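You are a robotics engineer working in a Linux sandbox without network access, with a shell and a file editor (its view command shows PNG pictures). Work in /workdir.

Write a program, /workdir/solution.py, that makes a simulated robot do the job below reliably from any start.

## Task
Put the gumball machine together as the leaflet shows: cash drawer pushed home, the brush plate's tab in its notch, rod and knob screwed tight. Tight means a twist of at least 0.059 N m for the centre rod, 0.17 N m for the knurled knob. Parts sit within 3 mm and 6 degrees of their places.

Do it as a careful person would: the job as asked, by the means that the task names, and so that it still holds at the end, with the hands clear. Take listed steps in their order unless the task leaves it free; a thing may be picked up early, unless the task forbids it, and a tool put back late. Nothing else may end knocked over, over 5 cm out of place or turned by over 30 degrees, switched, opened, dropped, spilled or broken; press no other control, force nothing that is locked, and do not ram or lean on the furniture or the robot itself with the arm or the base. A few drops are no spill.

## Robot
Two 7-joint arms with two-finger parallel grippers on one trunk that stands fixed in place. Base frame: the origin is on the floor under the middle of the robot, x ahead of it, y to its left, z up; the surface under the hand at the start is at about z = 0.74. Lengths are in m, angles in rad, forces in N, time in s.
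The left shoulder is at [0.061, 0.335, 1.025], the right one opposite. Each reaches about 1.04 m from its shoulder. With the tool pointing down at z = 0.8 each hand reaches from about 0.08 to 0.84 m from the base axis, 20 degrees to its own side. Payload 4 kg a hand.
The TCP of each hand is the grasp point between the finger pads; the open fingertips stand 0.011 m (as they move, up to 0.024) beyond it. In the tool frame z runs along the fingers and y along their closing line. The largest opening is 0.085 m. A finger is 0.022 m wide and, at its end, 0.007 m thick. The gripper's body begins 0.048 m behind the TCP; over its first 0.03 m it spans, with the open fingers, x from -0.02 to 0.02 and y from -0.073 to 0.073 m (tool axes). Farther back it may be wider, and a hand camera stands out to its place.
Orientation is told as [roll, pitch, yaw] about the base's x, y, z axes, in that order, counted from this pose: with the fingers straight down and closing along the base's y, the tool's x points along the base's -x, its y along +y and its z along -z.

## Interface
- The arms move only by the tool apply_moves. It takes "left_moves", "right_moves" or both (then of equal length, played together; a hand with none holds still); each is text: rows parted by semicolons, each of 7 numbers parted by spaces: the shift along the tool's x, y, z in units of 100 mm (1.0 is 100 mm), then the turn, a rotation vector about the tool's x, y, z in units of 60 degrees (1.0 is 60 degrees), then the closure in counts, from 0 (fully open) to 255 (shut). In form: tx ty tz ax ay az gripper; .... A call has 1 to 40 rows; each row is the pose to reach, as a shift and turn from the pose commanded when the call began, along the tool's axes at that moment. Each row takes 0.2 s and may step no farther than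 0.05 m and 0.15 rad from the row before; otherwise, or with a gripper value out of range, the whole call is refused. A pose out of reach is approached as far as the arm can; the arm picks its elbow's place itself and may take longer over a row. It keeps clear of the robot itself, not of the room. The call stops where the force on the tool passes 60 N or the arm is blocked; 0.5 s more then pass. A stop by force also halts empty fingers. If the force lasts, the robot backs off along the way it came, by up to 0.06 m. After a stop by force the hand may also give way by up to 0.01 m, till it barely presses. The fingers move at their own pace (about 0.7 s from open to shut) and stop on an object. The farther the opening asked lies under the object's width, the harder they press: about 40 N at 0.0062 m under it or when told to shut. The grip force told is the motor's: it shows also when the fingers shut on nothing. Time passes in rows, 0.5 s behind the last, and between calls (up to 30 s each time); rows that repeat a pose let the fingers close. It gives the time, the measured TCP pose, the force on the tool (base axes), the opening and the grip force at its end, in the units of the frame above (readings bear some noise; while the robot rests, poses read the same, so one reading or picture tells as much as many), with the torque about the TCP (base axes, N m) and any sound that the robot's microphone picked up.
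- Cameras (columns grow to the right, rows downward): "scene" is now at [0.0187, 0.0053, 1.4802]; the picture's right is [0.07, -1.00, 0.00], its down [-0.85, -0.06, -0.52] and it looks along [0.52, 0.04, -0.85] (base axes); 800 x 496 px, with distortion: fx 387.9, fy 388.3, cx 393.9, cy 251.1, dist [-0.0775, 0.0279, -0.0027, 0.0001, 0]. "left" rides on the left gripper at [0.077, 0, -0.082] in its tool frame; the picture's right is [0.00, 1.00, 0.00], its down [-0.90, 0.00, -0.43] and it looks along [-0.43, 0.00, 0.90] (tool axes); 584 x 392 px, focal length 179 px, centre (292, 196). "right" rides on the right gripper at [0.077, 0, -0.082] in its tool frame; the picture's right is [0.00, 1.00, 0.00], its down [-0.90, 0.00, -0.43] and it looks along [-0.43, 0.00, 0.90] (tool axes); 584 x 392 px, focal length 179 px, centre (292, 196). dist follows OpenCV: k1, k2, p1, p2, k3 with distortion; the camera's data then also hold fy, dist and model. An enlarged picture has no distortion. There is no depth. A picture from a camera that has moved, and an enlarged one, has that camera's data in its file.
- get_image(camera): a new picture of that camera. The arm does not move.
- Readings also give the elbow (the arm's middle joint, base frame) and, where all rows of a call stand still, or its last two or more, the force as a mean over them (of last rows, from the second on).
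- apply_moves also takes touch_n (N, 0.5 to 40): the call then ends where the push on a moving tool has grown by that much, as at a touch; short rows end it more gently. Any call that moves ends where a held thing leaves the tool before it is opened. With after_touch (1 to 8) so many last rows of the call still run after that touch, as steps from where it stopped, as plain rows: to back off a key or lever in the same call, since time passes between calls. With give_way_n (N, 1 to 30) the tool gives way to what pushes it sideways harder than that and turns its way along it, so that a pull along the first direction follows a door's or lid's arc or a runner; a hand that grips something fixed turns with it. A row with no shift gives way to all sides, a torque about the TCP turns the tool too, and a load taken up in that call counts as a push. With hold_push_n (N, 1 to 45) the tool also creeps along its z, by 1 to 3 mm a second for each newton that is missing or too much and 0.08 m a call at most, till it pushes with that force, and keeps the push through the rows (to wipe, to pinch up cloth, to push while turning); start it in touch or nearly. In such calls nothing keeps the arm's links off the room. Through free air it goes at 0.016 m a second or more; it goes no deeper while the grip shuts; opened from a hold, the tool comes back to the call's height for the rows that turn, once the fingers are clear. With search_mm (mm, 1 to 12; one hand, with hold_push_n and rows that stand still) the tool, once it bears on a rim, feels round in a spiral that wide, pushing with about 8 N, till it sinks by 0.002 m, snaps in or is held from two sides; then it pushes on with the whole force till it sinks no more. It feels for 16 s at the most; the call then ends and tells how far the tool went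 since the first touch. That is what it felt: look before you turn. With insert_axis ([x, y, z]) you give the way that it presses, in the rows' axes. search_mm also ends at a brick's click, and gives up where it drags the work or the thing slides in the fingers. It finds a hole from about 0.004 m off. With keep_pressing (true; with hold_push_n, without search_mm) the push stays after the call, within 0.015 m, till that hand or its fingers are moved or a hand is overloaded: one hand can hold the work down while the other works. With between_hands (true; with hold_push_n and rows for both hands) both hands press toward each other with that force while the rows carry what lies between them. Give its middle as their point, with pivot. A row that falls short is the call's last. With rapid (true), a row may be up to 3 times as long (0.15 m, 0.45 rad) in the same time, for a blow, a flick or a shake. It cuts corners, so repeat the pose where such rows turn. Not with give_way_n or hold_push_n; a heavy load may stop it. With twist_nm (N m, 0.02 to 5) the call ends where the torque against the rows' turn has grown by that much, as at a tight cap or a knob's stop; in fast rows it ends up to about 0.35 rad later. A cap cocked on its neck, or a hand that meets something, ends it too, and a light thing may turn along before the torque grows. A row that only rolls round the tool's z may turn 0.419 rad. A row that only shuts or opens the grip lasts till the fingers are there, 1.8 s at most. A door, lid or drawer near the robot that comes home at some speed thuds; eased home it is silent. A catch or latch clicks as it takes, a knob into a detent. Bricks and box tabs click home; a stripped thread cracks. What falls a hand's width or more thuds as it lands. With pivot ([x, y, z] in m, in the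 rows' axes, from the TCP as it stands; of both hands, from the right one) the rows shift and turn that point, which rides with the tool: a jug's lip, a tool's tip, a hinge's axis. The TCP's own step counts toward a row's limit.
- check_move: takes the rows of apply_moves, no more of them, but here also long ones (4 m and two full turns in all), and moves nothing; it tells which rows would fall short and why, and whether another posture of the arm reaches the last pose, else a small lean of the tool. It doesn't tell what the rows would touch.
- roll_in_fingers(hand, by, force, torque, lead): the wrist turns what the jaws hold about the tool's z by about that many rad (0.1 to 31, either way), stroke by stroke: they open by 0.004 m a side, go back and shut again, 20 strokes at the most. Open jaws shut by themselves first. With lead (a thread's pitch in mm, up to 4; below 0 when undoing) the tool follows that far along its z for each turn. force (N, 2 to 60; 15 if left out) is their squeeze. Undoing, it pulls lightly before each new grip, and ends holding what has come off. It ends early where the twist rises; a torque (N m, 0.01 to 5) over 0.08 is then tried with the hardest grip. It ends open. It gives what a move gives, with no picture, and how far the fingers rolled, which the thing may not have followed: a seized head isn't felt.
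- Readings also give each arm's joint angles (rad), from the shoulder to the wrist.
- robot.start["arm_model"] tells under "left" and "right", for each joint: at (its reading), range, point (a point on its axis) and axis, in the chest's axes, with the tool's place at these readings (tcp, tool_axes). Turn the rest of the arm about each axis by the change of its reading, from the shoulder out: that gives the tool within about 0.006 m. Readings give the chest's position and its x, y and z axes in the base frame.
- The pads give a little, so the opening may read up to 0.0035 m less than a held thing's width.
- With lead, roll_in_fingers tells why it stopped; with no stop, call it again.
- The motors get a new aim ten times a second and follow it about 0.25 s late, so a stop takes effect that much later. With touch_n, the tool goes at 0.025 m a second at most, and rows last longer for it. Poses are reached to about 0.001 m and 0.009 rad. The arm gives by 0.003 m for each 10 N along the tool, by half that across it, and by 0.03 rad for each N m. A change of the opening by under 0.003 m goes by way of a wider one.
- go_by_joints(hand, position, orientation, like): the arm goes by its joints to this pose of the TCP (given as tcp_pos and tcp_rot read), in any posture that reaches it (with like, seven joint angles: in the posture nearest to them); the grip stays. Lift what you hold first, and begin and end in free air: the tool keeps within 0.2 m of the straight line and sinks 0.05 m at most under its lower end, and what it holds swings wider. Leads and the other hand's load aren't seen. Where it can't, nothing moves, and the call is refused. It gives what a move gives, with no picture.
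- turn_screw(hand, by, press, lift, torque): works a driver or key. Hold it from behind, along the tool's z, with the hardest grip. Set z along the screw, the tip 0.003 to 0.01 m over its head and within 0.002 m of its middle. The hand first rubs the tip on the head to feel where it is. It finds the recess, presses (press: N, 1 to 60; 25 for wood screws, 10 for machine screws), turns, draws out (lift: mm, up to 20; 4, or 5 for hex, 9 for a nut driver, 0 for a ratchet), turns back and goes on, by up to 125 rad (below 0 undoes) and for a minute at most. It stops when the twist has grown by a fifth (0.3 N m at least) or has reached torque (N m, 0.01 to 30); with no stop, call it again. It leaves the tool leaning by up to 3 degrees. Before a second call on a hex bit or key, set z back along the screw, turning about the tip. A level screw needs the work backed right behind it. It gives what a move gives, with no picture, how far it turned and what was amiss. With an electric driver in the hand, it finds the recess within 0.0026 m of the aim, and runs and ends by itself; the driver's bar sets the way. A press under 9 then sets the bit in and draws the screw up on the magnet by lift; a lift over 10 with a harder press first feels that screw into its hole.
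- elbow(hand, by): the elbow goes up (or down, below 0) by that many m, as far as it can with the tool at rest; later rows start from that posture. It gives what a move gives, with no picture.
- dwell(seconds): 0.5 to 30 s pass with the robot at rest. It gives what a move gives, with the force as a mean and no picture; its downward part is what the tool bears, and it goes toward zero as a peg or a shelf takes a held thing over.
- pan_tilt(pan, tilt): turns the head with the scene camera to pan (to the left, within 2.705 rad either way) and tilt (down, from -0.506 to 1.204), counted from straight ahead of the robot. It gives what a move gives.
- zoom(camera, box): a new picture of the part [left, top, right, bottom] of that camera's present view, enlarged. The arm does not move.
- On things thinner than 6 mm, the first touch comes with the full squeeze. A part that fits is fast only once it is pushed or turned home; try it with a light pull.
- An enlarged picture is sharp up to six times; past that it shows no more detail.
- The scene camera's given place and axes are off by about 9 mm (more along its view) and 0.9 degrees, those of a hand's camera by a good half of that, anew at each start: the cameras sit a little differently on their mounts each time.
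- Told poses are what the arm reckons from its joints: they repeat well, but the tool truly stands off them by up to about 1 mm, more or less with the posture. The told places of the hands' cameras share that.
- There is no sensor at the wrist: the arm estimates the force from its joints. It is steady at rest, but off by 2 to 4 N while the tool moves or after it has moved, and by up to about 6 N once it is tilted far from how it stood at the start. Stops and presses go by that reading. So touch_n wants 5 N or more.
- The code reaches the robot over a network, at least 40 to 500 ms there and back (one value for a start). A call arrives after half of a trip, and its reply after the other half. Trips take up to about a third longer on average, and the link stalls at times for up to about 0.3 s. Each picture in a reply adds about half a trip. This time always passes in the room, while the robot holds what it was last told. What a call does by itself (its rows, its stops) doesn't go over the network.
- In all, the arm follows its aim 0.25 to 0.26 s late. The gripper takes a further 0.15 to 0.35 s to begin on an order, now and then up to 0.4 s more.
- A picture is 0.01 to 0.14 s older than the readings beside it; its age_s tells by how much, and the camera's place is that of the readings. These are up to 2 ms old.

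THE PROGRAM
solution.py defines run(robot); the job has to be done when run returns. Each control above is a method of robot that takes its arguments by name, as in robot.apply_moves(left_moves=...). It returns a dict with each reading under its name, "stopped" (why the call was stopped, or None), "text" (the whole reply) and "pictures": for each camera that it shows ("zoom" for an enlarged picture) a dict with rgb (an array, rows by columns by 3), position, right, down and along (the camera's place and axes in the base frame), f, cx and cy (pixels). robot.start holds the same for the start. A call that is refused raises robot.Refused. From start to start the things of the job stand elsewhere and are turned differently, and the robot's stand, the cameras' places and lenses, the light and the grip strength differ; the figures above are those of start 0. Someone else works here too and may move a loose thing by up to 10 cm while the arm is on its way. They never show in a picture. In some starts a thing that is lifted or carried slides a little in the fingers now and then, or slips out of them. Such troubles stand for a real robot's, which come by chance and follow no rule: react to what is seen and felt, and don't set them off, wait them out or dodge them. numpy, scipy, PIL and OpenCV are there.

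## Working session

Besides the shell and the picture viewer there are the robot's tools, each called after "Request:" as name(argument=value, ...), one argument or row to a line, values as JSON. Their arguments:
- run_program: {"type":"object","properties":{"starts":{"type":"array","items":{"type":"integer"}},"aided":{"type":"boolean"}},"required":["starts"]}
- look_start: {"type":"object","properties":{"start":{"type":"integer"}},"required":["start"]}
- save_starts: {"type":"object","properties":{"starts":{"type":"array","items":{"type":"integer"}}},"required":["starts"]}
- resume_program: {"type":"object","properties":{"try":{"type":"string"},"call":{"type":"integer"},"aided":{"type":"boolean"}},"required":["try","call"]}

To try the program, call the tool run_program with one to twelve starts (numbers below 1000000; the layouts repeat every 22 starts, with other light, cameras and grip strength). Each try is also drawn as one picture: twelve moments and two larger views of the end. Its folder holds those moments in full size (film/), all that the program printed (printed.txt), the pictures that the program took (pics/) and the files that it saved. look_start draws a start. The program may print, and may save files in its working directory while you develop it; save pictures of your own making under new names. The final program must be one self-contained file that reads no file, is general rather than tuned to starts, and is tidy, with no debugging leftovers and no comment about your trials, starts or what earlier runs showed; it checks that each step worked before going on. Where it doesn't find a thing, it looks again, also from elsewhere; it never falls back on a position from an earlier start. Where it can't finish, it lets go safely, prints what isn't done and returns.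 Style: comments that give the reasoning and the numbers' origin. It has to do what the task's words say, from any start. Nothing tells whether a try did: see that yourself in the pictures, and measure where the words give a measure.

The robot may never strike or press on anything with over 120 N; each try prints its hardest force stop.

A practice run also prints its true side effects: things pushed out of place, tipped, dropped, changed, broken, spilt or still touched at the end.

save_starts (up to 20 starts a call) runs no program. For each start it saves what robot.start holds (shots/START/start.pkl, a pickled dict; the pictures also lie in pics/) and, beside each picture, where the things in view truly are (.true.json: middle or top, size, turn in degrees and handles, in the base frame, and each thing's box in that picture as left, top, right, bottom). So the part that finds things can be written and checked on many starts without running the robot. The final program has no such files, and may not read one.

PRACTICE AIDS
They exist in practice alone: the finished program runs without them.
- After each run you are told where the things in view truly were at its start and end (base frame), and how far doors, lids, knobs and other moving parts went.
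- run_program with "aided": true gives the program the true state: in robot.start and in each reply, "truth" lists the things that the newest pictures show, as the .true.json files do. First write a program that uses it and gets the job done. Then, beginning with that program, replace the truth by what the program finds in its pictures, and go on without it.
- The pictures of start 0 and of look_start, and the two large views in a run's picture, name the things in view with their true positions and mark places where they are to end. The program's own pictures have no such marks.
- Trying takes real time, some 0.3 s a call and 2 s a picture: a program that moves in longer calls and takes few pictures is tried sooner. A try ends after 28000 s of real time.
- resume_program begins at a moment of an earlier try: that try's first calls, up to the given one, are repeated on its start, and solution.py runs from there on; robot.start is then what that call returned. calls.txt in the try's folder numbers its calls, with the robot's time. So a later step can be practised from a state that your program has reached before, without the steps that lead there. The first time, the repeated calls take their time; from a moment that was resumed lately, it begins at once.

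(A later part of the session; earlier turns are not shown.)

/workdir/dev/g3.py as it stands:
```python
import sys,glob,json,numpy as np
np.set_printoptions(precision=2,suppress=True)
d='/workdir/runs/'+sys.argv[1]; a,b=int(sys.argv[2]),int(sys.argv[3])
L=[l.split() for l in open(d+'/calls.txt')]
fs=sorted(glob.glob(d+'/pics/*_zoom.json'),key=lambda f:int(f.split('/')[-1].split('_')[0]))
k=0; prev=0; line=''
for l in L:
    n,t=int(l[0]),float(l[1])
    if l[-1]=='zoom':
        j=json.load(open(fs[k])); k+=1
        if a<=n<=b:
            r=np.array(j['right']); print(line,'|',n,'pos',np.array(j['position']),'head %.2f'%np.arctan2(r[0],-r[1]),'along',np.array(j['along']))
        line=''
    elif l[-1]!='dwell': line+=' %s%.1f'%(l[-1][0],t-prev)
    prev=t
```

View /workdir/runs/060_start213/film.png

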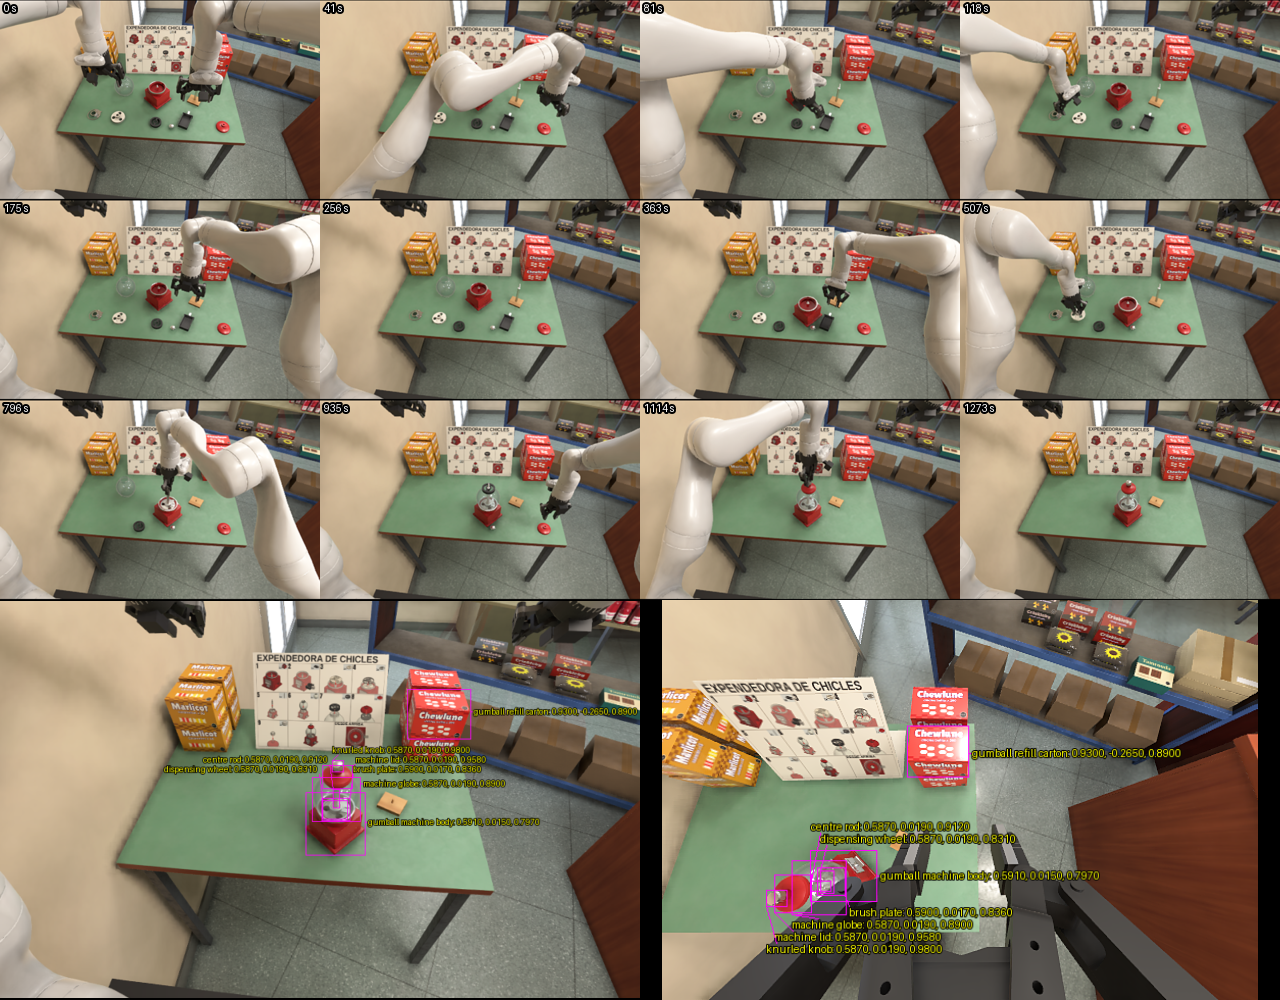

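```bash
cd /workdir; python3 dev/g3.py 060_start213 211 400 | cut -c1-170; ls runs/060_start213/pics | sed -n 1,400p | grep -v zoom | grep json | tr '\n' ' '
```

```text
 a2.3 a5.2 | 211 pos [0.59 0.35 0.92] head -1.00 along [-0.23  0.36 -0.9 ]
 a1.8 a3.7 a2.3 a1.5 a5.5 | 218 pos [ 0.62 -0.02  0.98] head -0.75 along [-0.31  0.29 -0.9 ]
 | 220 pos [ 0.62 -0.02  0.98] head -0.75 along [-0.31  0.29 -0.9 ]
 a1.9 a3.4 a5.7 a1.6 a1.5 a1.9 | 228 pos [ 0.64 -0.03  1.01] head -0.74 along [-0.32  0.28 -0.9 ]
 a5.5 | 230 pos [0.03 0.01 1.49] head 0.10 along [ 0.66  0.07 -0.75]
 a2.5 a4.5 | 234 pos [ 0.75 -0.1   1.01] head 0.58 along [-0.36 -0.24 -0.9 ]
 a1.7 a3.5 a1.7 a1.6 a4.1 | 241 pos [0.63 0.05 1.08] head 0.60 along [-0.35 -0.25 -0.9 ]
 | 243 pos [0.63 0.05 1.08] head 0.60 along [-0.35 -0.25 -0.9 ]
 a1.9 a2.1 a2.1 r60.2 a1.2 r61.1 a1.1 r52.9 a1.3 r12.9 a1.6 a4.8 | 257 pos [0.65 0.06 1.1 ] head 0.60 along [-0.35 -0.24 -0.9 ]
 a5.0 | 259 pos [0.03 0.01 1.49] head 0.10 along [ 0.66  0.07 -0.75]
 a2.4 a4.1 | 263 pos [0.79 0.27 1.03] head -0.09 along [-0.29  0.03 -0.96]
 a1.6 a3.6 a2.2 a1.6 a6.5 | 270 pos [ 0.62 -0.    1.21] head -0.54 along [-0.25  0.15 -0.96]
 | 272 pos [ 0.62 -0.    1.21] head -0.54 along [-0.25  0.15 -0.96]
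 a2.0 a6.6 a2.3 a1.5 a2.0 | 279 pos [ 0.63 -0.01  1.12] head -0.54 along [-0.25  0.15 -0.96]
 a5.0 | 281 pos [0.03 0.01 1.49] head 0.10 along [ 0.66  0.07 -0.75]
 a2.8 a7.1 | 285 pos [0.55 0.22 0.92] head 0.84 along [-0.29 -0.32 -0.9 ]
 a1.6 a3.6 a2.3 a1.5 a5.5 | 292 pos [0.63 0.05 1.1 ] head 0.59 along [-0.36 -0.25 -0.9 ]
 | 294 pos [0.63 0.05 1.1 ] head 0.59 along [-0.36 -0.25 -0.9 ]
 a1.9 a2.0 a2.6 a3.5 a1.4 a1.7 a2.0 | 303 pos [0.65 0.06 1.11] head 0.59 along [-0.36 -0.24 -0.9 ]
 a5.1 | 305 pos [0.03 0.01 1.49] head 0.10 along [ 0.66  0.07 -0.75]
 a2.4 a5.2 | 309 pos [ 0.6  -0.26  0.94] head 0.14 along [-0.42 -0.06 -0.9 ]
 a1.7 a3.7 a2.3 a1.5 a5.0 | 316 pos [0.63 0.05 1.15] head 0.59 along [-0.35 -0.24 -0.9 ]
 | 318 pos [0.63 0.05 1.15] head 0.59 along [-0.35 -0.24 -0.9 ]
 a2.0 a4.7 a1.7 a2.0 | 324 pos [0.65 0.06 1.14] head 0.59 along [-0.35 -0.24 -0.9 ]
 a4.8 | 326 pos [0.03 0.01 1.49] head 0.10 along [ 0.66  0.07 -0.75]
 a2.9 a6.6 | 330 pos [ 0.43 -0.11  0.9 ] head -2.17 along [ 0.38  0.56 -0.74]
 a1.5 a3.5 a1.8 a1.5 a3.1 | 337 pos [ 0.5  -0.18  0.86] head -1.38 along [-0.13  0.67 -0.73]
 a2.2 a2.8 a1.5 a2.0 a4.5 a1.3 a1.3 a4.2 | 346 pos [0.03 0.01 1.49] head 0.10 along [ 0.66  0.07 -0.75]
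 a2.0 a6.7 | 350 pos [ 0.49 -0.16  0.92] head -1.38 along [-0.08  0.42 -0.9 ]
 a1.4 a3.8 a2.2 a1.5 a6.7 | 357 pos [ 0.63 -0.    1.1 ] head -0.53 along [-0.37  0.21 -0.91]
 | 359 pos [ 0.63 -0.    1.1 ] head -0.53 along [-0.37  0.21 -0.91]
 a1.8 a2.2 r61.7 a1.4 r61.5 a1.2 r69.8 a1.1 r13.2 a1.5 a2.7 | 372 pos [ 0.65 -0.02  1.16] head -0.55 along [-0.36  0.22 -0.91]
000_left.json 000_right.json 000_scene.json 008_scene.json 
```

```bash
cd /workdir; cat dev/hook.py; cat dev/mk.sh; cat dev/mkres.sh; ls runs/*/log.pkl | wc -l; ls runs/*/log.pkl | tail -12; cat dev/t10.py
```

```text
# ======== DEV HOOK
import time as _t, pickle as _p, traceback as _tb
np.set_printoptions(precision=1, suppress=True, linewidth=200)
_TR = {}; _STATES = {}; _LOG = []; _S = dict(n=0, clock=0, t0=_t.time())
def _tpose(t):
    n = t['name'].split()[-1]; y = np.radians(t['yaw']); c = np.array(t['centre'])
    c = c + {'body': .006, 'plate': .0027}.get(n, 0) * unit(y + np.pi / 2)
    return upright(c, y, t['foot_top_z'][0])
def _err(name, pose):
    t = _TR.get(name)
    if not t: return ''
    T = _tpose(t); per = SHAPES[name].period
    return 'err %s%s tt%s' % ((pose - T)[:3, 3] * 1000, ' y%.1f' % np.degrees(wrap(yaw_of(pose) - yaw_of(T), per)) if per else '', t.get('tilt'))
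def _say(*a): print('[%d %.0fs]' % (_S['n'], _S['clock']), *a)
class _Robot:
    def __init__(s, r): s.r = r; s.start = r.start; s.Refused = r.Refused
    def __getattr__(s, k):
        def call(**kw):
            rep = getattr(s.r, k)(**kw); _S['n'] += 1; _S['clock'] = rep.get('clock', _S['clock']); _S['rep'] = rep
            for t in rep.get('truth') or []:
                nm = t['name'].split()[-1]; old = _TR.get(nm); _TR[nm] = t
                if old and nm in SHAPES and nm not in _S.setdefault('handled', set()) and not any(a.load == nm for a in _S['job'].arms) and norm(np.subtract(old['centre'], t['centre'])) > .003:
                    _say('  MOVED', nm, np.subtract(t['centre'], old['centre']) * 1000, 'yaw', t['yaw'] - old['yaw'], 'tilt', t.get('tilt'))
                if k == 'zoom' and not any(a.load == nm for a in _S['job'].arms): _S.setdefault('handled', set()).discard(nm)
            for a in _S['job'].arms if 'job' in _S else []:
                if a.load: _S.setdefault('handled', set()).update([a.load] + (_S['job'].mounted if a.load == 'body' else []))
            for sd in ('left', 'right'):
                j = np.array(rep.get(sd + '_joint angles', [0, 0, 0, 1, 0, 1, 0]))
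                if (j[5] < .3 or abs(j[4]) > 2 or abs(j[6]) > 2.9 or j[5] > 1.98 or abs(j[2]) > 1.2) and norm(j - _S.get(sd, 0)) > .2: _say('  JOINTS', sd, np.round(j, 2).tolist(), 'elbow', rep[sd + '_elbow']); _S[sd] = j
            snd = [l for l in rep['text'].split('\n') if 'sound' in l.lower() or 'microphone' in l.lower()]
            if snd or rep.get('stopped') and 'as much as was asked' not in rep['stopped'] and 'twist' not in rep['stopped']: _say('  !', k, rep.get('stopped'), snd)
            if 'job' in _S:
                j = _S['job']
                _STATES[_S['n']] = _p.dumps(({a: b for a, b in vars(j).items() if a not in ('robot', 'arms', 'planner', 'close_ups', 'failures')},
                    [{a: b for a, b in vars(m).items() if a not in ('robot', 'whole_picture')} for m in j.arms]))
            if k == 'zoom':
                pic = rep['pictures']['zoom']; _S['pic'] = _S['n']
                _LOG.append(dict(n=_S['n'], cam=kw['camera'], truth=rep.get('truth'), pic={**{a: b for a, b in pic.items() if a != 'rgb'}}))
            return rep
        return call
def _wrap(cls, name, after=None, before=None):
    old = getattr(cls, name)
    def new(self, *a, **k):
        if before: before(self, *a, **k)
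        r = old(self, *a, **k)
        if after: after(self, r, *a, **k)
        return r
    setattr(cls, name, new)
def _viewed(arm, v, pts):
    _LOG[-1].update(told=v.told, mount=arm.mount.copy(), tool=arm.tool.copy(), opening=arm.opening, load=arm.load, held=arm.held, things=dict(_S['job'].things), why=_tb.extract_stack()[-3].name)
_wrap(Arm, 'view', _viewed)
def _matched(v, r, shape, pose):
    why = _tb.extract_stack()[-3].name
    if why in ('candidates', 'sightings', 'calibrate_scene', 'locate'): return
    name = [n for d in (SHAPES, MOUNTED) for n, s in d.items() if s.hull is shape.hull][0]
    _LOG[-1].setdefault('fits', []).append((name, shape.hull is not SHAPES[name].hull, pose))
    if why != 'calibrate' or r[0] < .5: _say(' ', why, name, 'm %.2f/%.2f' % r, 'lean %.1f' % np.degrees(lean_of(pose)), _err(name, pose))
_wrap(View, 'match', _matched)
_wrap(Job, 'calibrate', lambda j, r, arm: _say('calibrated', arm.side, arm.mount * 1000))
_wrap(Job, 'calibrate_scene', lambda j, r: _say('scene', j.scene_mount * 1000, '|', ' '.join('%s %s' % (n, _err(n, T)[4:].split(' tt')[0]) for n, T in j.things.items())))
_wrap(Job, 'grasp', lambda j, r, n, p: _say('  opening %.1f' % (p.arm.opening * 1000)), lambda j, n, p: _say('GRASP', n, p.arm.side, 'h %.2f t %.2f cost %.2f' % (p.grip[3], p.grip[4], p.cost)))
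_wrap(Job, 'lower', lambda j, r, arm, g, *u, **k: _say('  lowered short %.1f' % (r * 1000), 'off', ((arm.tool @ arm.held) - g)[:2, 3] * 1000, 'F', np.array(_S['rep'][arm.side + '_ft_force'])))
_wrap(Arm, 'press', lambda a, r, *x, **k: _say('  pressed, foot z %.1f' % (((a.tool @ a.held)[2, 3] - TABLE) * 1000)))
_wrap(Job, 'drawer_gap', lambda j, r, arm: _say('  gap %.1f' % (r * 1000)))
_wrap(Job, 'set_aside', None, lambda j, n, l, s: _say('ASIDE', n))
_wrap(Job, 'shift_body', None, lambda j, s: _say('SLIDE', (s - j.things['body'])[:2, 3] * 1000))
_wrap(Job, 'inspect', lambda j, r, n, g: (not r or n in ('body', 'plate')) and _say('  inspected', n, r, _err(n, j.things[n]) if r else ''))
_wrap(Job, 'put_back', None, lambda j, a: _say('PUT BACK', a.load))
_wrap(Job, 'doubt', None, lambda j, n, d=None: _say('DOUBT', n, '' if d is None else 'dropped from %s' % (d[:3, 3] * 1000)))
def _fallen(j, r, n, g):
    t = _TR.get(n, {})
    _say('  fallen', n, None if r is None else 'mid %s lean %.1f' % (put(r, SHAPES[n].middle) * 1000, np.degrees(lean_of(r))), 'true', np.array(t.get('centre', [0])) * 1000, t.get('tilt'))
_wrap(Job, 'measure_fallen', _fallen)
def _inhand(j, r, arm):
    _say('  held: grip point at', put(arm.held, np.array(GRIPS[arm.load].point)) * 1000, 'lean %.1f' % np.degrees(lean_of(arm.tool @ arm.held)))
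_wrap(Job, 'look_in_hand', _inhand)
_wrap(Job, 'hunt', None, lambda j, n: _say('HUNT', n))
_wrap(Arm, 'roll', lambda a, r, *x: _say('  rolled', x, r[0], r[1][:45], 'z %.1f' % ((a.real[2] - TABLE) * 1000)))
_wrap(Job, '__init__', lambda j, r, rb: _S.update(job=j))
_run = run
def run(robot):
    try: _run(_Robot(robot))
    except Exception: print(_tb.format_exc())
    _p.dump(_LOG, open('log.pkl', 'wb')); _p.dump(_STATES, open('states.pkl', 'wb'))
    _say('END real %.0fs cpu %.0fs' % (_t.time() - _S['t0'], _t.process_time()))

def _resume(robot, run, n, **given):
    """A job in the state that it had after call n (a zoom) of that run."""
    import glob, os
    d = '/workdir/runs/' + run; L = _p.load(open(d + '/log.pkl', 'rb'))
    files = sorted(glob.glob(d + '/pics/*_zoom.png'), key=lambda f: int(f.split('/')[-1].split('_')[0]))
    st = _p.load(open('/workdir/shots/0/start.pkl', 'rb'))
    r = _Robot(robot); _S['n'] = n
    r.start = dict(robot.start); r.start['pictures'] = {c: robot.get_image(camera=c)['pictures'][c] for c in ('left', 'right')}
    job = Job(r)
    if os.path.exists(d + '/states.pkl'):
        a, b = _p.loads(_p.load(open(d + '/states.pkl', 'rb'))[n]); vars(job).update(a)
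        for arm, x in zip(job.arms, b): vars(arm).update(x); arm.read(robot.start)
    else:
        for arm in job.arms:
            e = [e for e in L if e['cam'] == arm.side and e['n'] <= n][-1]
            arm.mount, arm.calibrated = e['mount'], True
            if e['n'] == n: arm.load, arm.held, job.things = e['load'], e['held'], dict(e['things'])
            arm.closure = 255 if arm.load else int(np.clip(round((0.0853 - arm.opening) / 0.000335), 0, 255))
            if norm(arm.pose[:3] - arm.parking[:3]) < .005: arm.pose = arm.parking
        line = [l for l in open(d + '/printed.txt') if ' scene [' in l][0]
        job.scene_mount = np.array(line.split('scene [')[1].split(']')[0].split(), float) / 1000; job.scene_error = 0.; job.site = job.things['body']
    vars(job).update(given)
    sc = [(e, f) for e, f in zip(L, files) if e['cam'] == 'scene' and e['n'] <= n]
    if sc:
        e, f = sc[-1]; pic = dict(e['pic'], rgb=cv2.imread(f)[:, :, ::-1].copy())
        job.chart(View(pic, camera_of(pic), job.scene_mount))
    return job
def _dev(f):
    def run(robot):
        try: f(robot)
        except Exception: print(_tb.format_exc())
        _p.dump(_LOG, open('log.pkl', 'wb')); _p.dump(_STATES, open('states.pkl', 'wb'))
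        _say('END real %.0fs cpu %.0fs' % (_t.time() - _S['t0'], _t.process_time()))
    return run
#!/bin/sh
cd /workdir; cat src/s?_*.py > solution.py; [ "$1" = final ] || cat dev/hook.py $1 >> solution.py; python3 -m pyflakes solution.py 2>/dev/null; python3 -c "import solution"; wc -l solution.py
#!/bin/sh
# dev/mkres.sh RUN CALL [extra.py] : resume job.work() from that call
cd /workdir; cat > dev/_res.py <<F
@_dev
def run(robot):
    job=_resume(robot,'$1',$2)
    try: job.work(); print('put together')
    except GiveUp as e: print('Giving up',e); job.retire()
F
sh dev/mk.sh "$3 dev/_res.py"
110
runs/051_start15/log.pkl
runs/052_start19/log.pkl
runs/053_start15/log.pkl
runs/053_start31/log.pkl
runs/053_start44/log.pkl
runs/053_start47/log.pkl
runs/053_start48/log.pkl
runs/053_start54/log.pkl
runs/054_start14/log.pkl
runs/056_start14/log.pkl
runs/057_start19/log.pkl
runs/057_start33/log.pkl
exec(open('/workdir/dev/lv.py').read())
class R: Refused=RuntimeError; start=pickle.load(open('/workdir/shots/0/start.pkl','rb'))
def state(run,n):
    job=Job(R); L=load(run); S=pickle.load(open('/workdir/runs/'+run+'/states.pkl','rb'))
    a,b=pickle.loads(S[n]); vars(job).update(a)
    for arm,x in zip(job.arms,b): vars(arm).update(x)
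    e=[e for k,e in L.items() if e['cam']=='scene' and k<=n][-1]
    v,pic=view_of(e,job.scene_mount); job.chart(v)
    return job,L
if sys.argv[0].endswith('t10.py'):
    job,L=state(sys.argv[1],int(sys.argv[2])); name=sys.argv[3]; P=job.planner; th=job.things; part=th[name]
    np.set_printoptions(precision=2)
    print({k:v[:2,3] for k,v in th.items()},part[:3,2])
    for arm in job.arms:
        for pose in grip_poses(name,part,arm.azimuth(part[:3,3]),np.inf):
            poses = [pose, backed(pose, BACK / 2), backed(pose, BACK), shifted(pose, rise_of(name, part) * UP)]
            sw=along(poses,np.r_[hand_lumps(GRIPS[name].opening), hand_lumps(GRIPS[name].width)])
            over = sw[..., 2] - sw[..., 4] - TABLE - 0.005 * (sw[..., 4] > 0.015)
            if over.min()>-.02: print(arm.side,pose,[int(arm.reaches(p)) for p in poses],'gap %.3f room %.3f over %.4f'%(gaps(sw,around(th,name,part)).min(),P.room(sw).min(),over.min()))
    print(P.aside(name,th,np.zeros((0,5)),th['body']))
```

```bash
cd /workdir; grep -h -o "the [a-z]* has slipped out" runs/*/printed.txt | sort | uniq -c; grep -l "globe has slipped" runs/*/printed.txt; for f in $(grep -l "fallen globe" runs/*/printed.txt); do echo == $f; grep -n "fallen globe\|GRASP globe\|ASIDE globe\|globe has\|Giving\|put together" $f | cut -c1-170 | head -14; done; echo; grep -h "JOINTS" runs/05*/printed.txt runs/04[5-9]*/printed.txt | cut -c1-150 | head -30; grep -h "blocked" runs/*/printed.txt | cut -c1-170 | sort | uniq | head; grep -c "fell short" runs/0[45]*/printed.txt | grep -v ":0"
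```

```text
      3 the drawer has slipped out
      5 the globe has slipped out
      9 the knob has slipped out
      3 the lid has slipped out
      1 the plate has slipped out
      6 the ring has slipped out
      3 the wheel has slipped out
runs/023_start1/printed.txt
runs/023_start3/printed.txt
runs/039_start45/printed.txt
runs/039_start55/printed.txt
runs/059_start203/printed.txt
== runs/031_start28/printed.txt
94:[255 823s] GRASP globe left h -0.02 t 0.00 cost 0.00
100:[274 868s]   measure_fallen globe m 0.29/1.00 lean 0.0 err [ 9.6  3.4 23. ] tt91
101:[274 868s]   fallen globe None true [619. 288. 797.] 91
104:[277 877s]   measure_fallen globe m 0.21/0.77 lean 123.8 err [ 148.7 -452.6  107.5] tt91
105:[277 877s]   fallen globe None true [619. 288. 797.] 91
108:[280 886s]   measure_fallen globe m 0.15/1.00 lean 0.0 err [-11.2  13.9  23. ] tt91
109:[280 886s]   fallen globe None true [619. 288. 797.] 91
111:[289 904s]   measure_fallen globe m 0.04/0.37 lean 123.8 err [-114.  -245.6  107.5] tt91
112:[289 904s]   fallen globe None true [619. 288. 797.] 91
116:[322 996s]   measure_fallen globe m 0.27/1.00 lean 123.8 err [ 14.6 -34.2 107.5] tt91
117:[322 996s]   fallen globe None true [619. 288. 797.] 91
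120:[325 1005s]   measure_fallen globe m 0.25/0.77 lean 123.8 err [ 148.2 -453.5  107.5] tt91
121:[325 1005s]   fallen globe None true [619. 288. 797.] 91
124:[328 1014s]   measure_fallen globe m 0.12/1.00 lean 0.0 err [-9.5 15.9 23. ] tt91
== runs/031_start30/printed.txt
91:[239 701s] GRASP globe left h 0.27 t 0.15 cost 0.30
97:[258 745s]   measure_fallen globe m 0.32/1.00 lean 0.0 err [ 8.5  4.1 14. ] tt91
98:[258 745s]   fallen globe None true [577. 454. 796.] 91
102:[261 749s]   measure_fallen globe m 0.30/1.00 lean 0.0 err [ 7.6  3.3 14. ] tt91
103:[261 749s]   fallen globe None true [577. 454. 796.] 91
105:[276 774s]   measure_fallen globe m 0.33/0.44 lean 123.8 err [  85.  -201.1   98.5] tt91
106:[276 774s]   fallen globe None true [577. 454. 796.] 91
108:[285 799s]   measure_fallen globe m 0.24/0.85 lean 123.8 err [  62.4 -276.5   98.5] tt91
109:[285 799s]   fallen globe None true [577. 454. 796.] 91
111:[291 811s]   measure_fallen globe m 0.25/1.00 lean 123.8 err [ 295.9 -153.    98.5] tt91
112:[291 811s]   fallen globe None true [577. 454. 796.] 91
115:[304 843s]   measure_fallen globe m 0.40/1.00 lean 123.8 err [ 381.4 -628.8   98.5] tt91
116:[304 843s]   fallen globe None true [577. 454. 796.] 91
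118:[313 859s]   measure_fallen globe m 0.12/1.00 lean 123.8 err [ 237.2 -659.5   98.5] tt91
== runs/031_start33/printed.txt
105:[266 801s] GRASP globe left h 0.11 t 0.00 cost 0.00
111:[285 842s]   measure_fallen globe m 0.39/1.00 lean 123.8 err [ 42.1  25.  105.5] tt91
112:[285 842s]   fallen globe None true [592. 344. 796.] 91
116:[288 845s]   measure_fallen globe m 0.28/1.00 lean 0.0 err [ 9.2  1.  21. ] tt91
117:[288 845s]   fallen globe None true [592. 344. 796.] 91
119:[306 878s]   measure_fallen globe m 0.21/1.00 lean 123.8 err [ 240.6 -135.1  105.5] tt91
120:[306 878s]   fallen globe None true [592. 344. 796.] 91
124:[330 941s]   measure_fallen globe m 0.47/1.00 lean 123.8 err [ 40.7  23.5 105.5] tt91
125:[330 941s]   fallen globe mid [591.9 344.2 793.1] lean 123.8 true [592. 344. 796.] 91
126:[330 941s] ASIDE globe
127:[330 941s] GRASP globe right h 0.52 t 1.04 cost 2.47
131:[340 977s]   measure_fallen globe m 0.34/1.00 lean 123.8 err [ 43.6  18.9 105.5] tt91
132:[340 977s]   fallen globe None true [592. 344. 796.] 91
137:[349 993s]   measure_fallen globe m 0.41/1.00 lean 123.8 err [ 39.7  26.2 105.5] tt91
== runs/036_start28/printed.txt
1:[275 875s]   measure_fallen globe m 0.63/1.00 lean 91.1 err [42.9 36.  81.6] tt91
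2:[275 875s]   fallen globe mid [618.9 287.4 797.5] lean 91.1 true [619. 288. 797.] 91
3:[275 875s] ASIDE globe
4:[275 875s] GRASP globe right h 0.71 t 0.47 cost 2.21
36:Giving up too many steps have failed
== runs/038_start28/printed.txt
98:[256 824s] GRASP globe left h -0.02 t 0.00 cost 0.00
104:[275 876s]   measure_fallen globe m 0.41/1.00 lean 123.8 err [  1.6 -32.4 114.5] tt73
105:[275 876s]   fallen globe mid [610.2 334.6 793.1] lean 123.8 true [608. 320. 800.] 73
106:[275 876s] ASIDE globe
109:[280 898s]   measure_fallen globe m 0.44/1.00 lean 91.1 err [15.5 53.5 88.6] tt73
110:[280 898s]   fallen globe mid [607.2 319.4 797.5] lean 91.1 true [608. 320. 800.] 73
111:[280 898s] ASIDE globe
112:[280 898s] GRASP globe right h 1.28 t 0.47 cost 2.17
119:[295 950s]   measure_fallen globe m 0.58/1.00 lean 123.8 err [ 14.7  43.6 125.5] tt124
120:[295 950s]   fallen globe mid [591.8 269.4 793.1] lean 123.8 true [593. 270. 793.] 124
121:[295 950s] ASIDE globe
124:[300 973s]   measure_fallen globe m 0.57/1.00 lean 123.8 err [ 15.   43.6 125.5] tt124
125:[300 973s]   fallen globe mid [591.9 269.5 793.1] lean 123.8 true [593. 270. 793.] 124
126:[300 973s] ASIDE globe
== runs/038_start31/printed.txt
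92:[243 698s] GRASP globe left h -0.27 t 0.00 cost 0.00
98:[262 739s]   measure_fallen globe m 0.59/1.00 lean 91.1 err [32.4 45.2 79.6] tt91
99:[262 739s]   fallen globe mid [658.6 232.9 797.5] lean 91.1 true [660. 233. 796.] 91
100:[262 739s] ASIDE globe
101:[262 739s] GRASP globe left h 0.93 t 0.02 cost 0.62
105:[271 760s]   measure_fallen globe m 0.60/1.00 lean 91.1 err [32.7 45.5 79.6] tt91
106:[271 760s]   fallen globe mid [659.1 233.1 797.5] lean 91.1 true [660. 233. 796.] 91
107:[271 760s] ASIDE globe
108:[271 760s] GRASP globe left h 0.93 t 0.02 cost 0.62
112:[280 781s]   measure_fallen globe m 0.59/1.00 lean 91.1 err [32.2 45.6 79.6] tt91
113:[280 781s]   fallen globe mid [658.6 233.2 797.5] lean 91.1 true [660. 233. 796.] 91
114:[280 781s] ASIDE globe
115:[280 781s] GRASP globe left h 0.94 t 0.02 cost 0.62
119:[289 802s]   measure_fallen globe m 0.59/1.00 lean 91.1 err [32.2 45.3 79.6] tt91
== runs/038_start33/printed.txt
110:[273 796s] GRASP globe left h 0.11 t 0.00 cost 0.00
116:[292 846s]   measure_fallen globe m 0.52/1.00 lean 91.1 err [17.8 53.4 79.6] tt91
117:[292 846s]   fallen globe mid [609.  327.1 797.5] lean 91.1 true [610. 327. 796.] 91
118:[292 846s] ASIDE globe
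119:[292 846s] GRASP globe left h -1.91 t -0.67 cost 1.83
127:[313 910s]   measure_fallen globe m 0.68/1.00 lean 0.0 err [0.  0.5 0. ] tt0
128:[313 910s]   fallen globe mid [620.  380.5 796.5] lean 0.0 true [620. 380. 796.] 0
129:[313 910s] GRASP globe left h 0.08 t 0.00 cost 0.00
172:The gumball machine is put together.
== runs/039_start45/printed.txt
79:[224 714s] GRASP globe left h 0.15 t 0.15 cost 0.30
83:Trying again: the globe has slipped out of the fingers.
85:[240 753s]   measure_fallen globe m 0.69/1.00 lean 0.0 err [1.1 0.4 0. ] tt0
86:[240 753s]   fallen globe mid [693.1 441.4 796.5] lean 0.0 true [692. 441. 796.] 0
87:[240 753s] GRASP globe left h 0.17 t 0.15 cost 0.30
141:The gumball machine is put together.
== runs/039_start46/printed.txt
66:[205 633s] GRASP globe left h -0.15 t 0.00 cost 0.00
71:[219 663s]   measure_fallen globe m 0.72/1.00 lean 0.0 err [-0.3  0.6  0. ] tt0
72:[219 663s]   fallen globe mid [783.7 208.6 796.5] lean 0.0 true [784. 208. 796.] 0
73:[219 663s] GRASP globe left h -1.07 t 0.30 cost 0.64
124:The gumball machine is put together.
== runs/039_start55/printed.txt
76:[222 637s] GRASP globe left h 0.12 t 0.00 cost 0.00
80:Trying again: the globe has slipped out of the fingers.
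82:[238 675s]   measure_fallen globe m 0.74/1.00 lean 0.0 err [-1.   0.7  0. ] tt0
83:[238 675s]   fallen globe mid [606.  388.7 796.5] lean 0.0 true [607. 388. 796.] 0
84:[238 675s] GRASP globe left h 0.10 t 0.00 cost 0.00
149:The gumball machine is put together.

[10 1116s]   JOINTS left [1.0, 1.04, 1.96, 1.25, -1.14, 2.05, -3.06] elbow [0.271, 0.03, 1.2321]
[103 246s]   JOINTS right [-0.37, 0.7, -0.39, 2.12, -0.13, 0.26, 1.35] elbow [0.3081, -0.431, 1.349]
[504 1213s]   JOINTS left [1.17, 0.6, 1.5, 2.15, -0.42, 0.61, -0.54] elbow [0.1658, 0.1099, 1.368]
[355 942s]   JOINTS left [0.99, 1.14, 0.32, 0.53, 0.03, 2.06, 0.55] elbow [0.2739, 0.0119, 1.1989]
[1 5s]   JOINTS left [2.58, -0.43, 2.16, 1.26, 0.35, 1.63, 0.03] elbow [0.2121, 0.4081, 1.409]
[1 5s]   JOINTS left [2.64, -0.4, 2.35, 1.27, 0.28, 1.58, 0.12] elbow [0.2081, 0.393, 1.4139]
[1 5s]   JOINTS left [2.58, -0.44, 2.15, 1.26, 0.36, 1.63, 0.02] elbow [0.2141, 0.4101, 1.409]
[2 8s]   JOINTS left [2.52, -0.31, 2.25, 1.21, 0.4, 1.05, -0.24] elbow [0.169, 0.389, 1.427]
[377 1183s]   JOINTS left [0.45, 0.98, -0.02, 0.18, 0.01, 1.99, 0.01] elbow [0.3761, 0.182, 1.261]
[1 5s]   JOINTS left [2.64, -0.4, 2.34, 1.26, 0.29, 1.59, 0.12] elbow [0.2101, 0.394, 1.4129]
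[2 8s]   JOINTS left [2.56, -0.29, 2.34, 1.22, 0.34, 1.03, -0.2] elbow [0.1661, 0.38, 1.4291]
STOP stopped in row 4 (left hand): the arm was blocked; the commanded pose is now the measured one [ 0.0991 -0.0582 -0.0349]
STOP stopped in row 5 (left hand): the arm was blocked; the commanded pose is now the measured one [ 0.084  -0.0665 -0.0459]
STOP stopped in row 6 (left hand): the arm was blocked; the commanded pose is now the measured one [ 0.0411 -0.0291 -0.0207]
Trying again: the left arm was stopped: stopped in row 12 (left hand): the arm was blocked (upper arm on something outside); the commanded pose is now the measured one.
Trying again: the left arm was stopped: stopped in row 28 (left hand): the arm was blocked (upper arm on something outside); the commanded pose is now the measured one.
[47 117s]   ! apply_moves stopped in row 28 (left hand): the arm was blocked (upper arm on something outside); the commanded pose is now the measured one []
runs/046_start50/printed.txt:2
runs/052_start19/printed.txt:1
```

```bash
cd /workdir; grep -l "upper arm on" runs/*/printed.txt; grep -B8 -A4 "! apply_moves stopped in row 28" runs/*/printed.txt | cut -c1-200; for r in 036_start28 038_start28 038_start31 038_start33; do echo == $r; grep -n -A36 -m1 "ASIDE globe" runs/$r/printed.txt | cut -c1-170; done; ls runs | grep -E "^0(3[6-9]|4)" | tr '\n' ' '; grep -l "ASIDE globe" runs/04*/printed.txt runs/05*/printed.txt
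```

```text
runs/039_start51/printed.txt
runs/059_start203/printed.txt
runs/039_start51/printed.txt-[33 75s]   measure globe m 0.73/1.00 lean 0.0 err [1.2 2.2 7.4] tt0
runs/039_start51/printed.txt-[34 79s]   JOINTS left [3.06, -1.11, 1.56, 1.46, 1.3, 1.44, -0.78] elbow [0.434, 0.3497, 1.2181]
runs/039_start51/printed.txt-[36 80s]   measure knob m 0.45/1.00 lean 0.0 err [  0.9   1.1 -23.7] tt0
runs/039_start51/printed.txt-[37 85s]   JOINTS left [2.55, -1.25, 1.67, 1.73, 1.27, 1.42, -0.94] elbow [0.396, 0.5419, 1.164]
runs/039_start51/printed.txt-[40 95s]   JOINTS left [2.77, -1.05, 2.06, 1.5, 0.97, 1.18, -2.73] elbow [0.403, 0.4469, 1.239]
runs/039_start51/printed.txt-[43 104s]   JOINTS left [2.62, -1.19, 1.5, 1.36, 1.2, 1.71, 0.04] elbow [0.4021, 0.512, 1.1878]
runs/039_start51/printed.txt-[44 109s]   JOINTS left [2.57, -1.41, 1.52, 1.5, 1.4, 1.62, 1.21] elbow [0.4141, 0.5449, 1.1]
runs/039_start51/printed.txt-[47 117s]   JOINTS left [2.49, -1.07, 1.61, 1.38, 1.05, 1.62, -0.36] elbow [0.358, 0.5422, 1.2329]
runs/039_start51/printed.txt:[47 117s]   ! apply_moves stopped in row 28 (left hand): the arm was blocked (upper arm on something outside); the commanded pose is now the measured one []
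runs/039_start51/printed.txt-Trying again: the left arm was stopped: stopped in row 28 (left hand): the arm was blocked (upper arm on something outside); the commanded pose is now the measured one.
runs/039_start51/printed.txt-[49 120s]   JOINTS left [2.52, -0.97, 1.57, 1.2, 0.98, 1.77, -0.28] elbow [0.3461, 0.5189, 1.269]
runs/039_start51/printed.txt-[50 123s]   JOINTS left [2.34, -0.67, 1.4, 1.22, 1.15, 1.39, -0.64] elbow [0.246, 0.508, 1.3581]
runs/039_start51/printed.txt-[52 129s]   JOINTS left [2.57, -1.14, 1.8, 1.73, 1.17, 1.29, -0.89] elbow [0.3879, 0.5229, 1.2052]
== 036_start28
3:[275 875s] ASIDE globe
4-[275 875s] GRASP globe right h 0.71 t 0.47 cost 2.21
5-[280 892s]   grasp globe m 0.69/1.00 lean 91.1 err [42.  36.3 81.6] tt91
6-[283 900s]   opening 51.6
7-Trying again: the right arm was stopped: it fell short.
8-Trying again: the right arm was stopped: it fell short.
9-[286 912s] PUT BACK globe
10-[287 919s]   MOVED body [-16.  -1.   0.] yaw 11.0 tilt 0
11-[287 919s]   MOVED drawer [-19.  -5.   0.] yaw 11.0 tilt 0
12-[287 919s]   MOVED wheel [-14.  -3.   0.] yaw 14.0 tilt 0
13-[287 919s]   MOVED plate [-15.  -3.   0.] yaw 11.0 tilt 0
14-[287 919s]   MOVED rod [-14.  -2.   0.] yaw 11.0 tilt 0
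15-Trying again: the right arm was stopped: it fell short.
16-[289 928s] PUT BACK globe
17-Trying again: the right arm was stopped: it fell short.
18-Trying again: the right arm was stopped: it fell short.
19-[291 935s] PUT BACK globe
20-Trying again: the right arm was stopped: it fell short.
21-[293 943s] PUT BACK globe
22-Trying again: the right arm was stopped: it fell short.
23-Trying again: the right arm was stopped: it fell short.
24-[295 952s] PUT BACK globe
25-Trying again: the right arm was stopped: it fell short.
26-[297 960s] PUT BACK globe
27-Trying again: the right arm was stopped: it fell short.
28-Trying again: the right arm was stopped: it fell short.
29-[299 968s] PUT BACK globe
30-Trying again: the right arm was stopped: it fell short.
31-[301 977s] PUT BACK globe
32-Trying again: the right arm was stopped: it fell short.
33-Trying again: the right arm was stopped: it fell short.
34-[303 986s] PUT BACK globe
35-Trying again: the right arm was stopped: it fell short.
36-Giving up too many steps have failed
37-[305 994s] PUT BACK globe
38-[307 1002s] PUT BACK globe
39-The hands could not be cleared.
== 038_start28
106:[275 876s] ASIDE globe
107-Trying again: no hand can take the globe to a free place.
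108-[275 876s] DOUBT globe 
109-[280 898s]   measure_fallen globe m 0.44/1.00 lean 91.1 err [15.5 53.5 88.6] tt73
110-[280 898s]   fallen globe mid [607.2 319.4 797.5] lean 91.1 true [608. 320. 800.] 73
111-[280 898s] ASIDE globe
112-[280 898s] GRASP globe right h 1.28 t 0.47 cost 2.17
113-[285 915s]   grasp globe m 0.41/1.00 lean 91.1 err [14.9 52.8 88.6] tt73
114-[288 923s]   MOVED globe [ 6.  2. -1.] yaw -2.0 tilt 73
115-Trying again: the fingers shut to 45 mm at the globe.
116-[288 923s] DOUBT globe dropped from [622.9 372.8 798.6]
117-[289 925s]   MOVED globe [-3. -3. -1.] yaw 1.0 tilt 77
118-[290 927s]   MOVED globe [-18. -49.  -5.] yaw 23.0 tilt 125
119-[295 950s]   measure_fallen globe m 0.58/1.00 lean 123.8 err [ 14.7  43.6 125.5] tt124
120-[295 950s]   fallen globe mid [591.8 269.4 793.1] lean 123.8 true [593. 270. 793.] 124
121-[295 950s] ASIDE globe
122-Trying again: no hand can take the globe to a free place.
123-[295 950s] DOUBT globe 
124-[300 973s]   measure_fallen globe m 0.57/1.00 lean 123.8 err [ 15.   43.6 125.5] tt124
125-[300 973s]   fallen globe mid [591.9 269.5 793.1] lean 123.8 true [593. 270. 793.] 124
126-[300 973s] ASIDE globe
127-Trying again: no hand can take the globe to a free place.
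128-[300 973s] DOUBT globe 
129-[305 995s]   measure_fallen globe m 0.58/1.00 lean 123.8 err [ 14.7  43.4 125.5] tt124
130-[305 995s]   fallen globe mid [591.7 269.2 793.1] lean 123.8 true [593. 270. 793.] 124
131-[305 995s] ASIDE globe
132-Trying again: no hand can take the globe to a free place.
133-[305 995s] DOUBT globe 
134-[310 1016s]   measure_fallen globe m 0.56/1.00 lean 123.8 err [ 14.8  43.6 125.5] tt124
135-[310 1016s]   fallen globe mid [591.8 269.4 793.1] lean 123.8 true [593. 270. 793.] 124
136-[310 1016s] ASIDE globe
137-Trying again: no hand can take the globe to a free place.
138-[310 1016s] DOUBT globe 
139-[315 1038s]   measure_fallen globe m 0.59/1.00 lean 123.8 err [ 14.8  43.5 125.5] tt124
140-[315 1038s]   fallen globe mid [592.  269.3 793.1] lean 123.8 true [593. 270. 793.] 124
141-[315 1038s] ASIDE globe
142-Trying again: no hand can take the globe to a free place.
== 038_start31
100:[262 739s] ASIDE globe
101-[262 739s] GRASP globe left h 0.93 t 0.02 cost 0.62
102-[266 747s]   grasp globe m 0.37/1.00 lean 91.1 err [33.5 46.5 79.6] tt91
103-Trying again: the globe is no longer where it was.
104-[266 747s] DOUBT globe 
105-[271 760s]   measure_fallen globe m 0.60/1.00 lean 91.1 err [32.7 45.5 79.6] tt91
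106-[271 760s]   fallen globe mid [659.1 233.1 797.5] lean 91.1 true [660. 233. 796.] 91
107-[271 760s] ASIDE globe
108-[271 760s] GRASP globe left h 0.93 t 0.02 cost 0.62
109-[275 768s]   grasp globe m 0.38/1.00 lean 91.1 err [33.1 45.2 79.6] tt91
110-Trying again: the globe is no longer where it was.
111-[275 768s] DOUBT globe 
112-[280 781s]   measure_fallen globe m 0.59/1.00 lean 91.1 err [32.2 45.6 79.6] tt91
113-[280 781s]   fallen globe mid [658.6 233.2 797.5] lean 91.1 true [660. 233. 796.] 91
114-[280 781s] ASIDE globe
115-[280 781s] GRASP globe left h 0.94 t 0.02 cost 0.62
116-[284 789s]   grasp globe m 0.36/1.00 lean 91.1 err [32.2 46.3 79.6] tt91
117-Trying again: the globe is no longer where it was.
118-[284 789s] DOUBT globe 
119-[289 802s]   measure_fallen globe m 0.59/1.00 lean 91.1 err [32.2 45.3 79.6] tt91
120-[289 802s]   fallen globe mid [658.4 233.1 797.5] lean 91.1 true [660. 233. 796.] 91
121-[289 802s] ASIDE globe
122-[289 802s] GRASP globe left h 0.93 t 0.02 cost 0.62
123-[293 810s]   grasp globe m 0.32/1.00 lean 91.1 err [33.9 46.4 79.6] tt91
124-Trying again: the globe is no longer where it was.
125-[293 810s] DOUBT globe 
126-[298 824s]   measure_fallen globe m 0.58/1.00 lean 91.1 err [32.4 45.  79.6] tt91
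127-[298 824s]   fallen globe mid [658.6 232.8 797.5] lean 91.1 true [660. 233. 796.] 91
128-[298 824s] ASIDE globe
129-[298 824s] GRASP globe left h 0.93 t 0.02 cost 0.62
130-[302 831s]   grasp globe m 0.38/1.00 lean 91.1 err [33.5 46.2 79.6] tt91
131-Trying again: the globe is no longer where it was.
132-[302 831s] DOUBT globe 
133-[307 845s]   measure_fallen globe m 0.59/1.00 lean 91.1 err [32.6 45.1 79.6] tt91
134-[307 845s]   fallen globe mid [658.6 232.9 797.5] lean 91.1 true [660. 233. 796.] 91
135-[307 845s] ASIDE globe
136-[307 845s] GRASP globe left h 0.93 t 0.02 cost 0.62
== 038_start33
118:[292 846s] ASIDE globe
119-[292 846s] GRASP globe left h -1.91 t -0.67 cost 1.83
120-[296 858s]   grasp globe m 0.45/0.97 lean 91.1 err [17.6 50.6 79.6] tt91
121-[299 864s]   opening 51.7
122-[304 881s]   look_in_hand globe m 0.31/0.38 lean 0.2 err [-0.5 -2.1  4.8] tt1
123-[304 881s]   look_in_hand globe m 0.70/0.41 lean 0.9 err [0.4 1.1 1.9] tt1
124-[304 881s]   held: grip point at [-8.1 -0.  20.2] lean 0.9
125-[306 886s]   lowered short 0.5 off [0.2 1.2] F [ 0.5 -1.3  6. ]
126-[308 890s] DOUBT globe dropped from [620. 380. 740.]
127-[313 910s]   measure_fallen globe m 0.68/1.00 lean 0.0 err [0.  0.5 0. ] tt0
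128-[313 910s]   fallen globe mid [620.  380.5 796.5] lean 0.0 true [620. 380. 796.] 0
129-[313 910s] GRASP globe left h 0.08 t 0.00 cost 0.00
130-[317 916s]   grasp globe m 0.83/1.00 lean 0.0 err [0.  0.6 0. ] tt0
131-[320 923s]   opening 50.3
132-[324 934s]   look_in_hand globe m 0.55/0.72 lean 0.3 err [ 0.5 -0.4  0. ] tt0
133-[324 934s]   look_in_hand globe m 0.56/0.72 lean 0.3 err [ 0.5 -0.3  0. ] tt0
134-[324 934s]   held: grip point at [ 0.2 -0.1 14.7] lean 0.3
135-[326 936s]   sight body m 0.63/1.00 lean 0.0 err [0.1 0.2 0. ] y-0.4 tt0
136-[329 946s]   lowered short -0.1 off [ 0.6 -0.1] F [ 0.  -0.2  1.3]
137-[333 950s]   sits_right globe m 0.78/1.00 lean 0.0 err [-0.5  0.2  0. ] tt0
138-[338 962s]   measure knob m 0.64/1.00 lean 0.0 err [ 0.1 -0.4  0. ] tt0
139-[338 962s] GRASP ring left h -0.93 t 0.00 cost 0.00
140-[342 969s]   grasp ring m 0.85/1.00 lean 0.0 err [ 0.1 -0.5  0. ] tt0
141-[345 976s]   opening 59.7
142-[349 984s]   look_in_hand ring m 0.64/0.71 lean 0.1 err [0.4 0.2 0.3] tt0
143-[349 984s]   look_in_hand ring m 0.65/0.71 lean 0.1 err [0.3 0.3 0.3] tt0
144-[349 984s]   held: grip point at [ 0.2  0.  13.7] lean 0.1
145-[351 986s]   sight rod m 0.70/0.93 lean 0.0 err [-0.3 -0.1  0. ] y0.3 tt0
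146-[354 992s]   lowered short 0.1 off [-0.1  0.2] F [ 1.4 -0.4  1.5]
147-[356 996s]   lowered short 0.4 off [0.6 0.1] F [1.8 0.1 4. ]
148-[360 1000s]   sits_right ring m 0.69/1.00 lean 0.0 err [ 0.1  0.1 -0.5] tt0
149-[362 1006s] GRASP lid right h 0.04 t 0.00 cost 0.00
150-[366 1014s]   grasp lid m 0.86/1.00 lean 0.0 err [-0.6  0.7  0. ] tt0
151-[369 1020s]   opening 20.4
152-[373 1027s]   look_in_hand lid m 0.80/0.74 lean 0.1 err [-0.1 -0.3  0.4] tt0
153-[373 1027s]   look_in_hand lid m 0.83/0.75 lean 0.1 err [ 0.  -0.2  0.4] tt0
154-[373 1027s]   held: grip point at [ 0.7 -0.  20. ] lean 0.1
036_start28 037_start28 038_start28 038_start30 038_start31 038_start33 039_start44 039_start45 039_start46 039_start47 039_start48 039_start49 039_start50 039_start51 039_start52 039_start53 039_start54 039_start55 041_start51 041_start52 041_start67 041_start68 041_start69 042_start49 043_start49 044_start49 045_start50 046_start50 047_start46 047_start49 047_start51 047_start52 048_start46 048_start49 048_start51 048_start52 049_start12 049_start13 049_start14 049_start15 049_start16 049_start17 049_start18 049_start19 049_start20 049_start21 runs/048_start51/printed.txt
```

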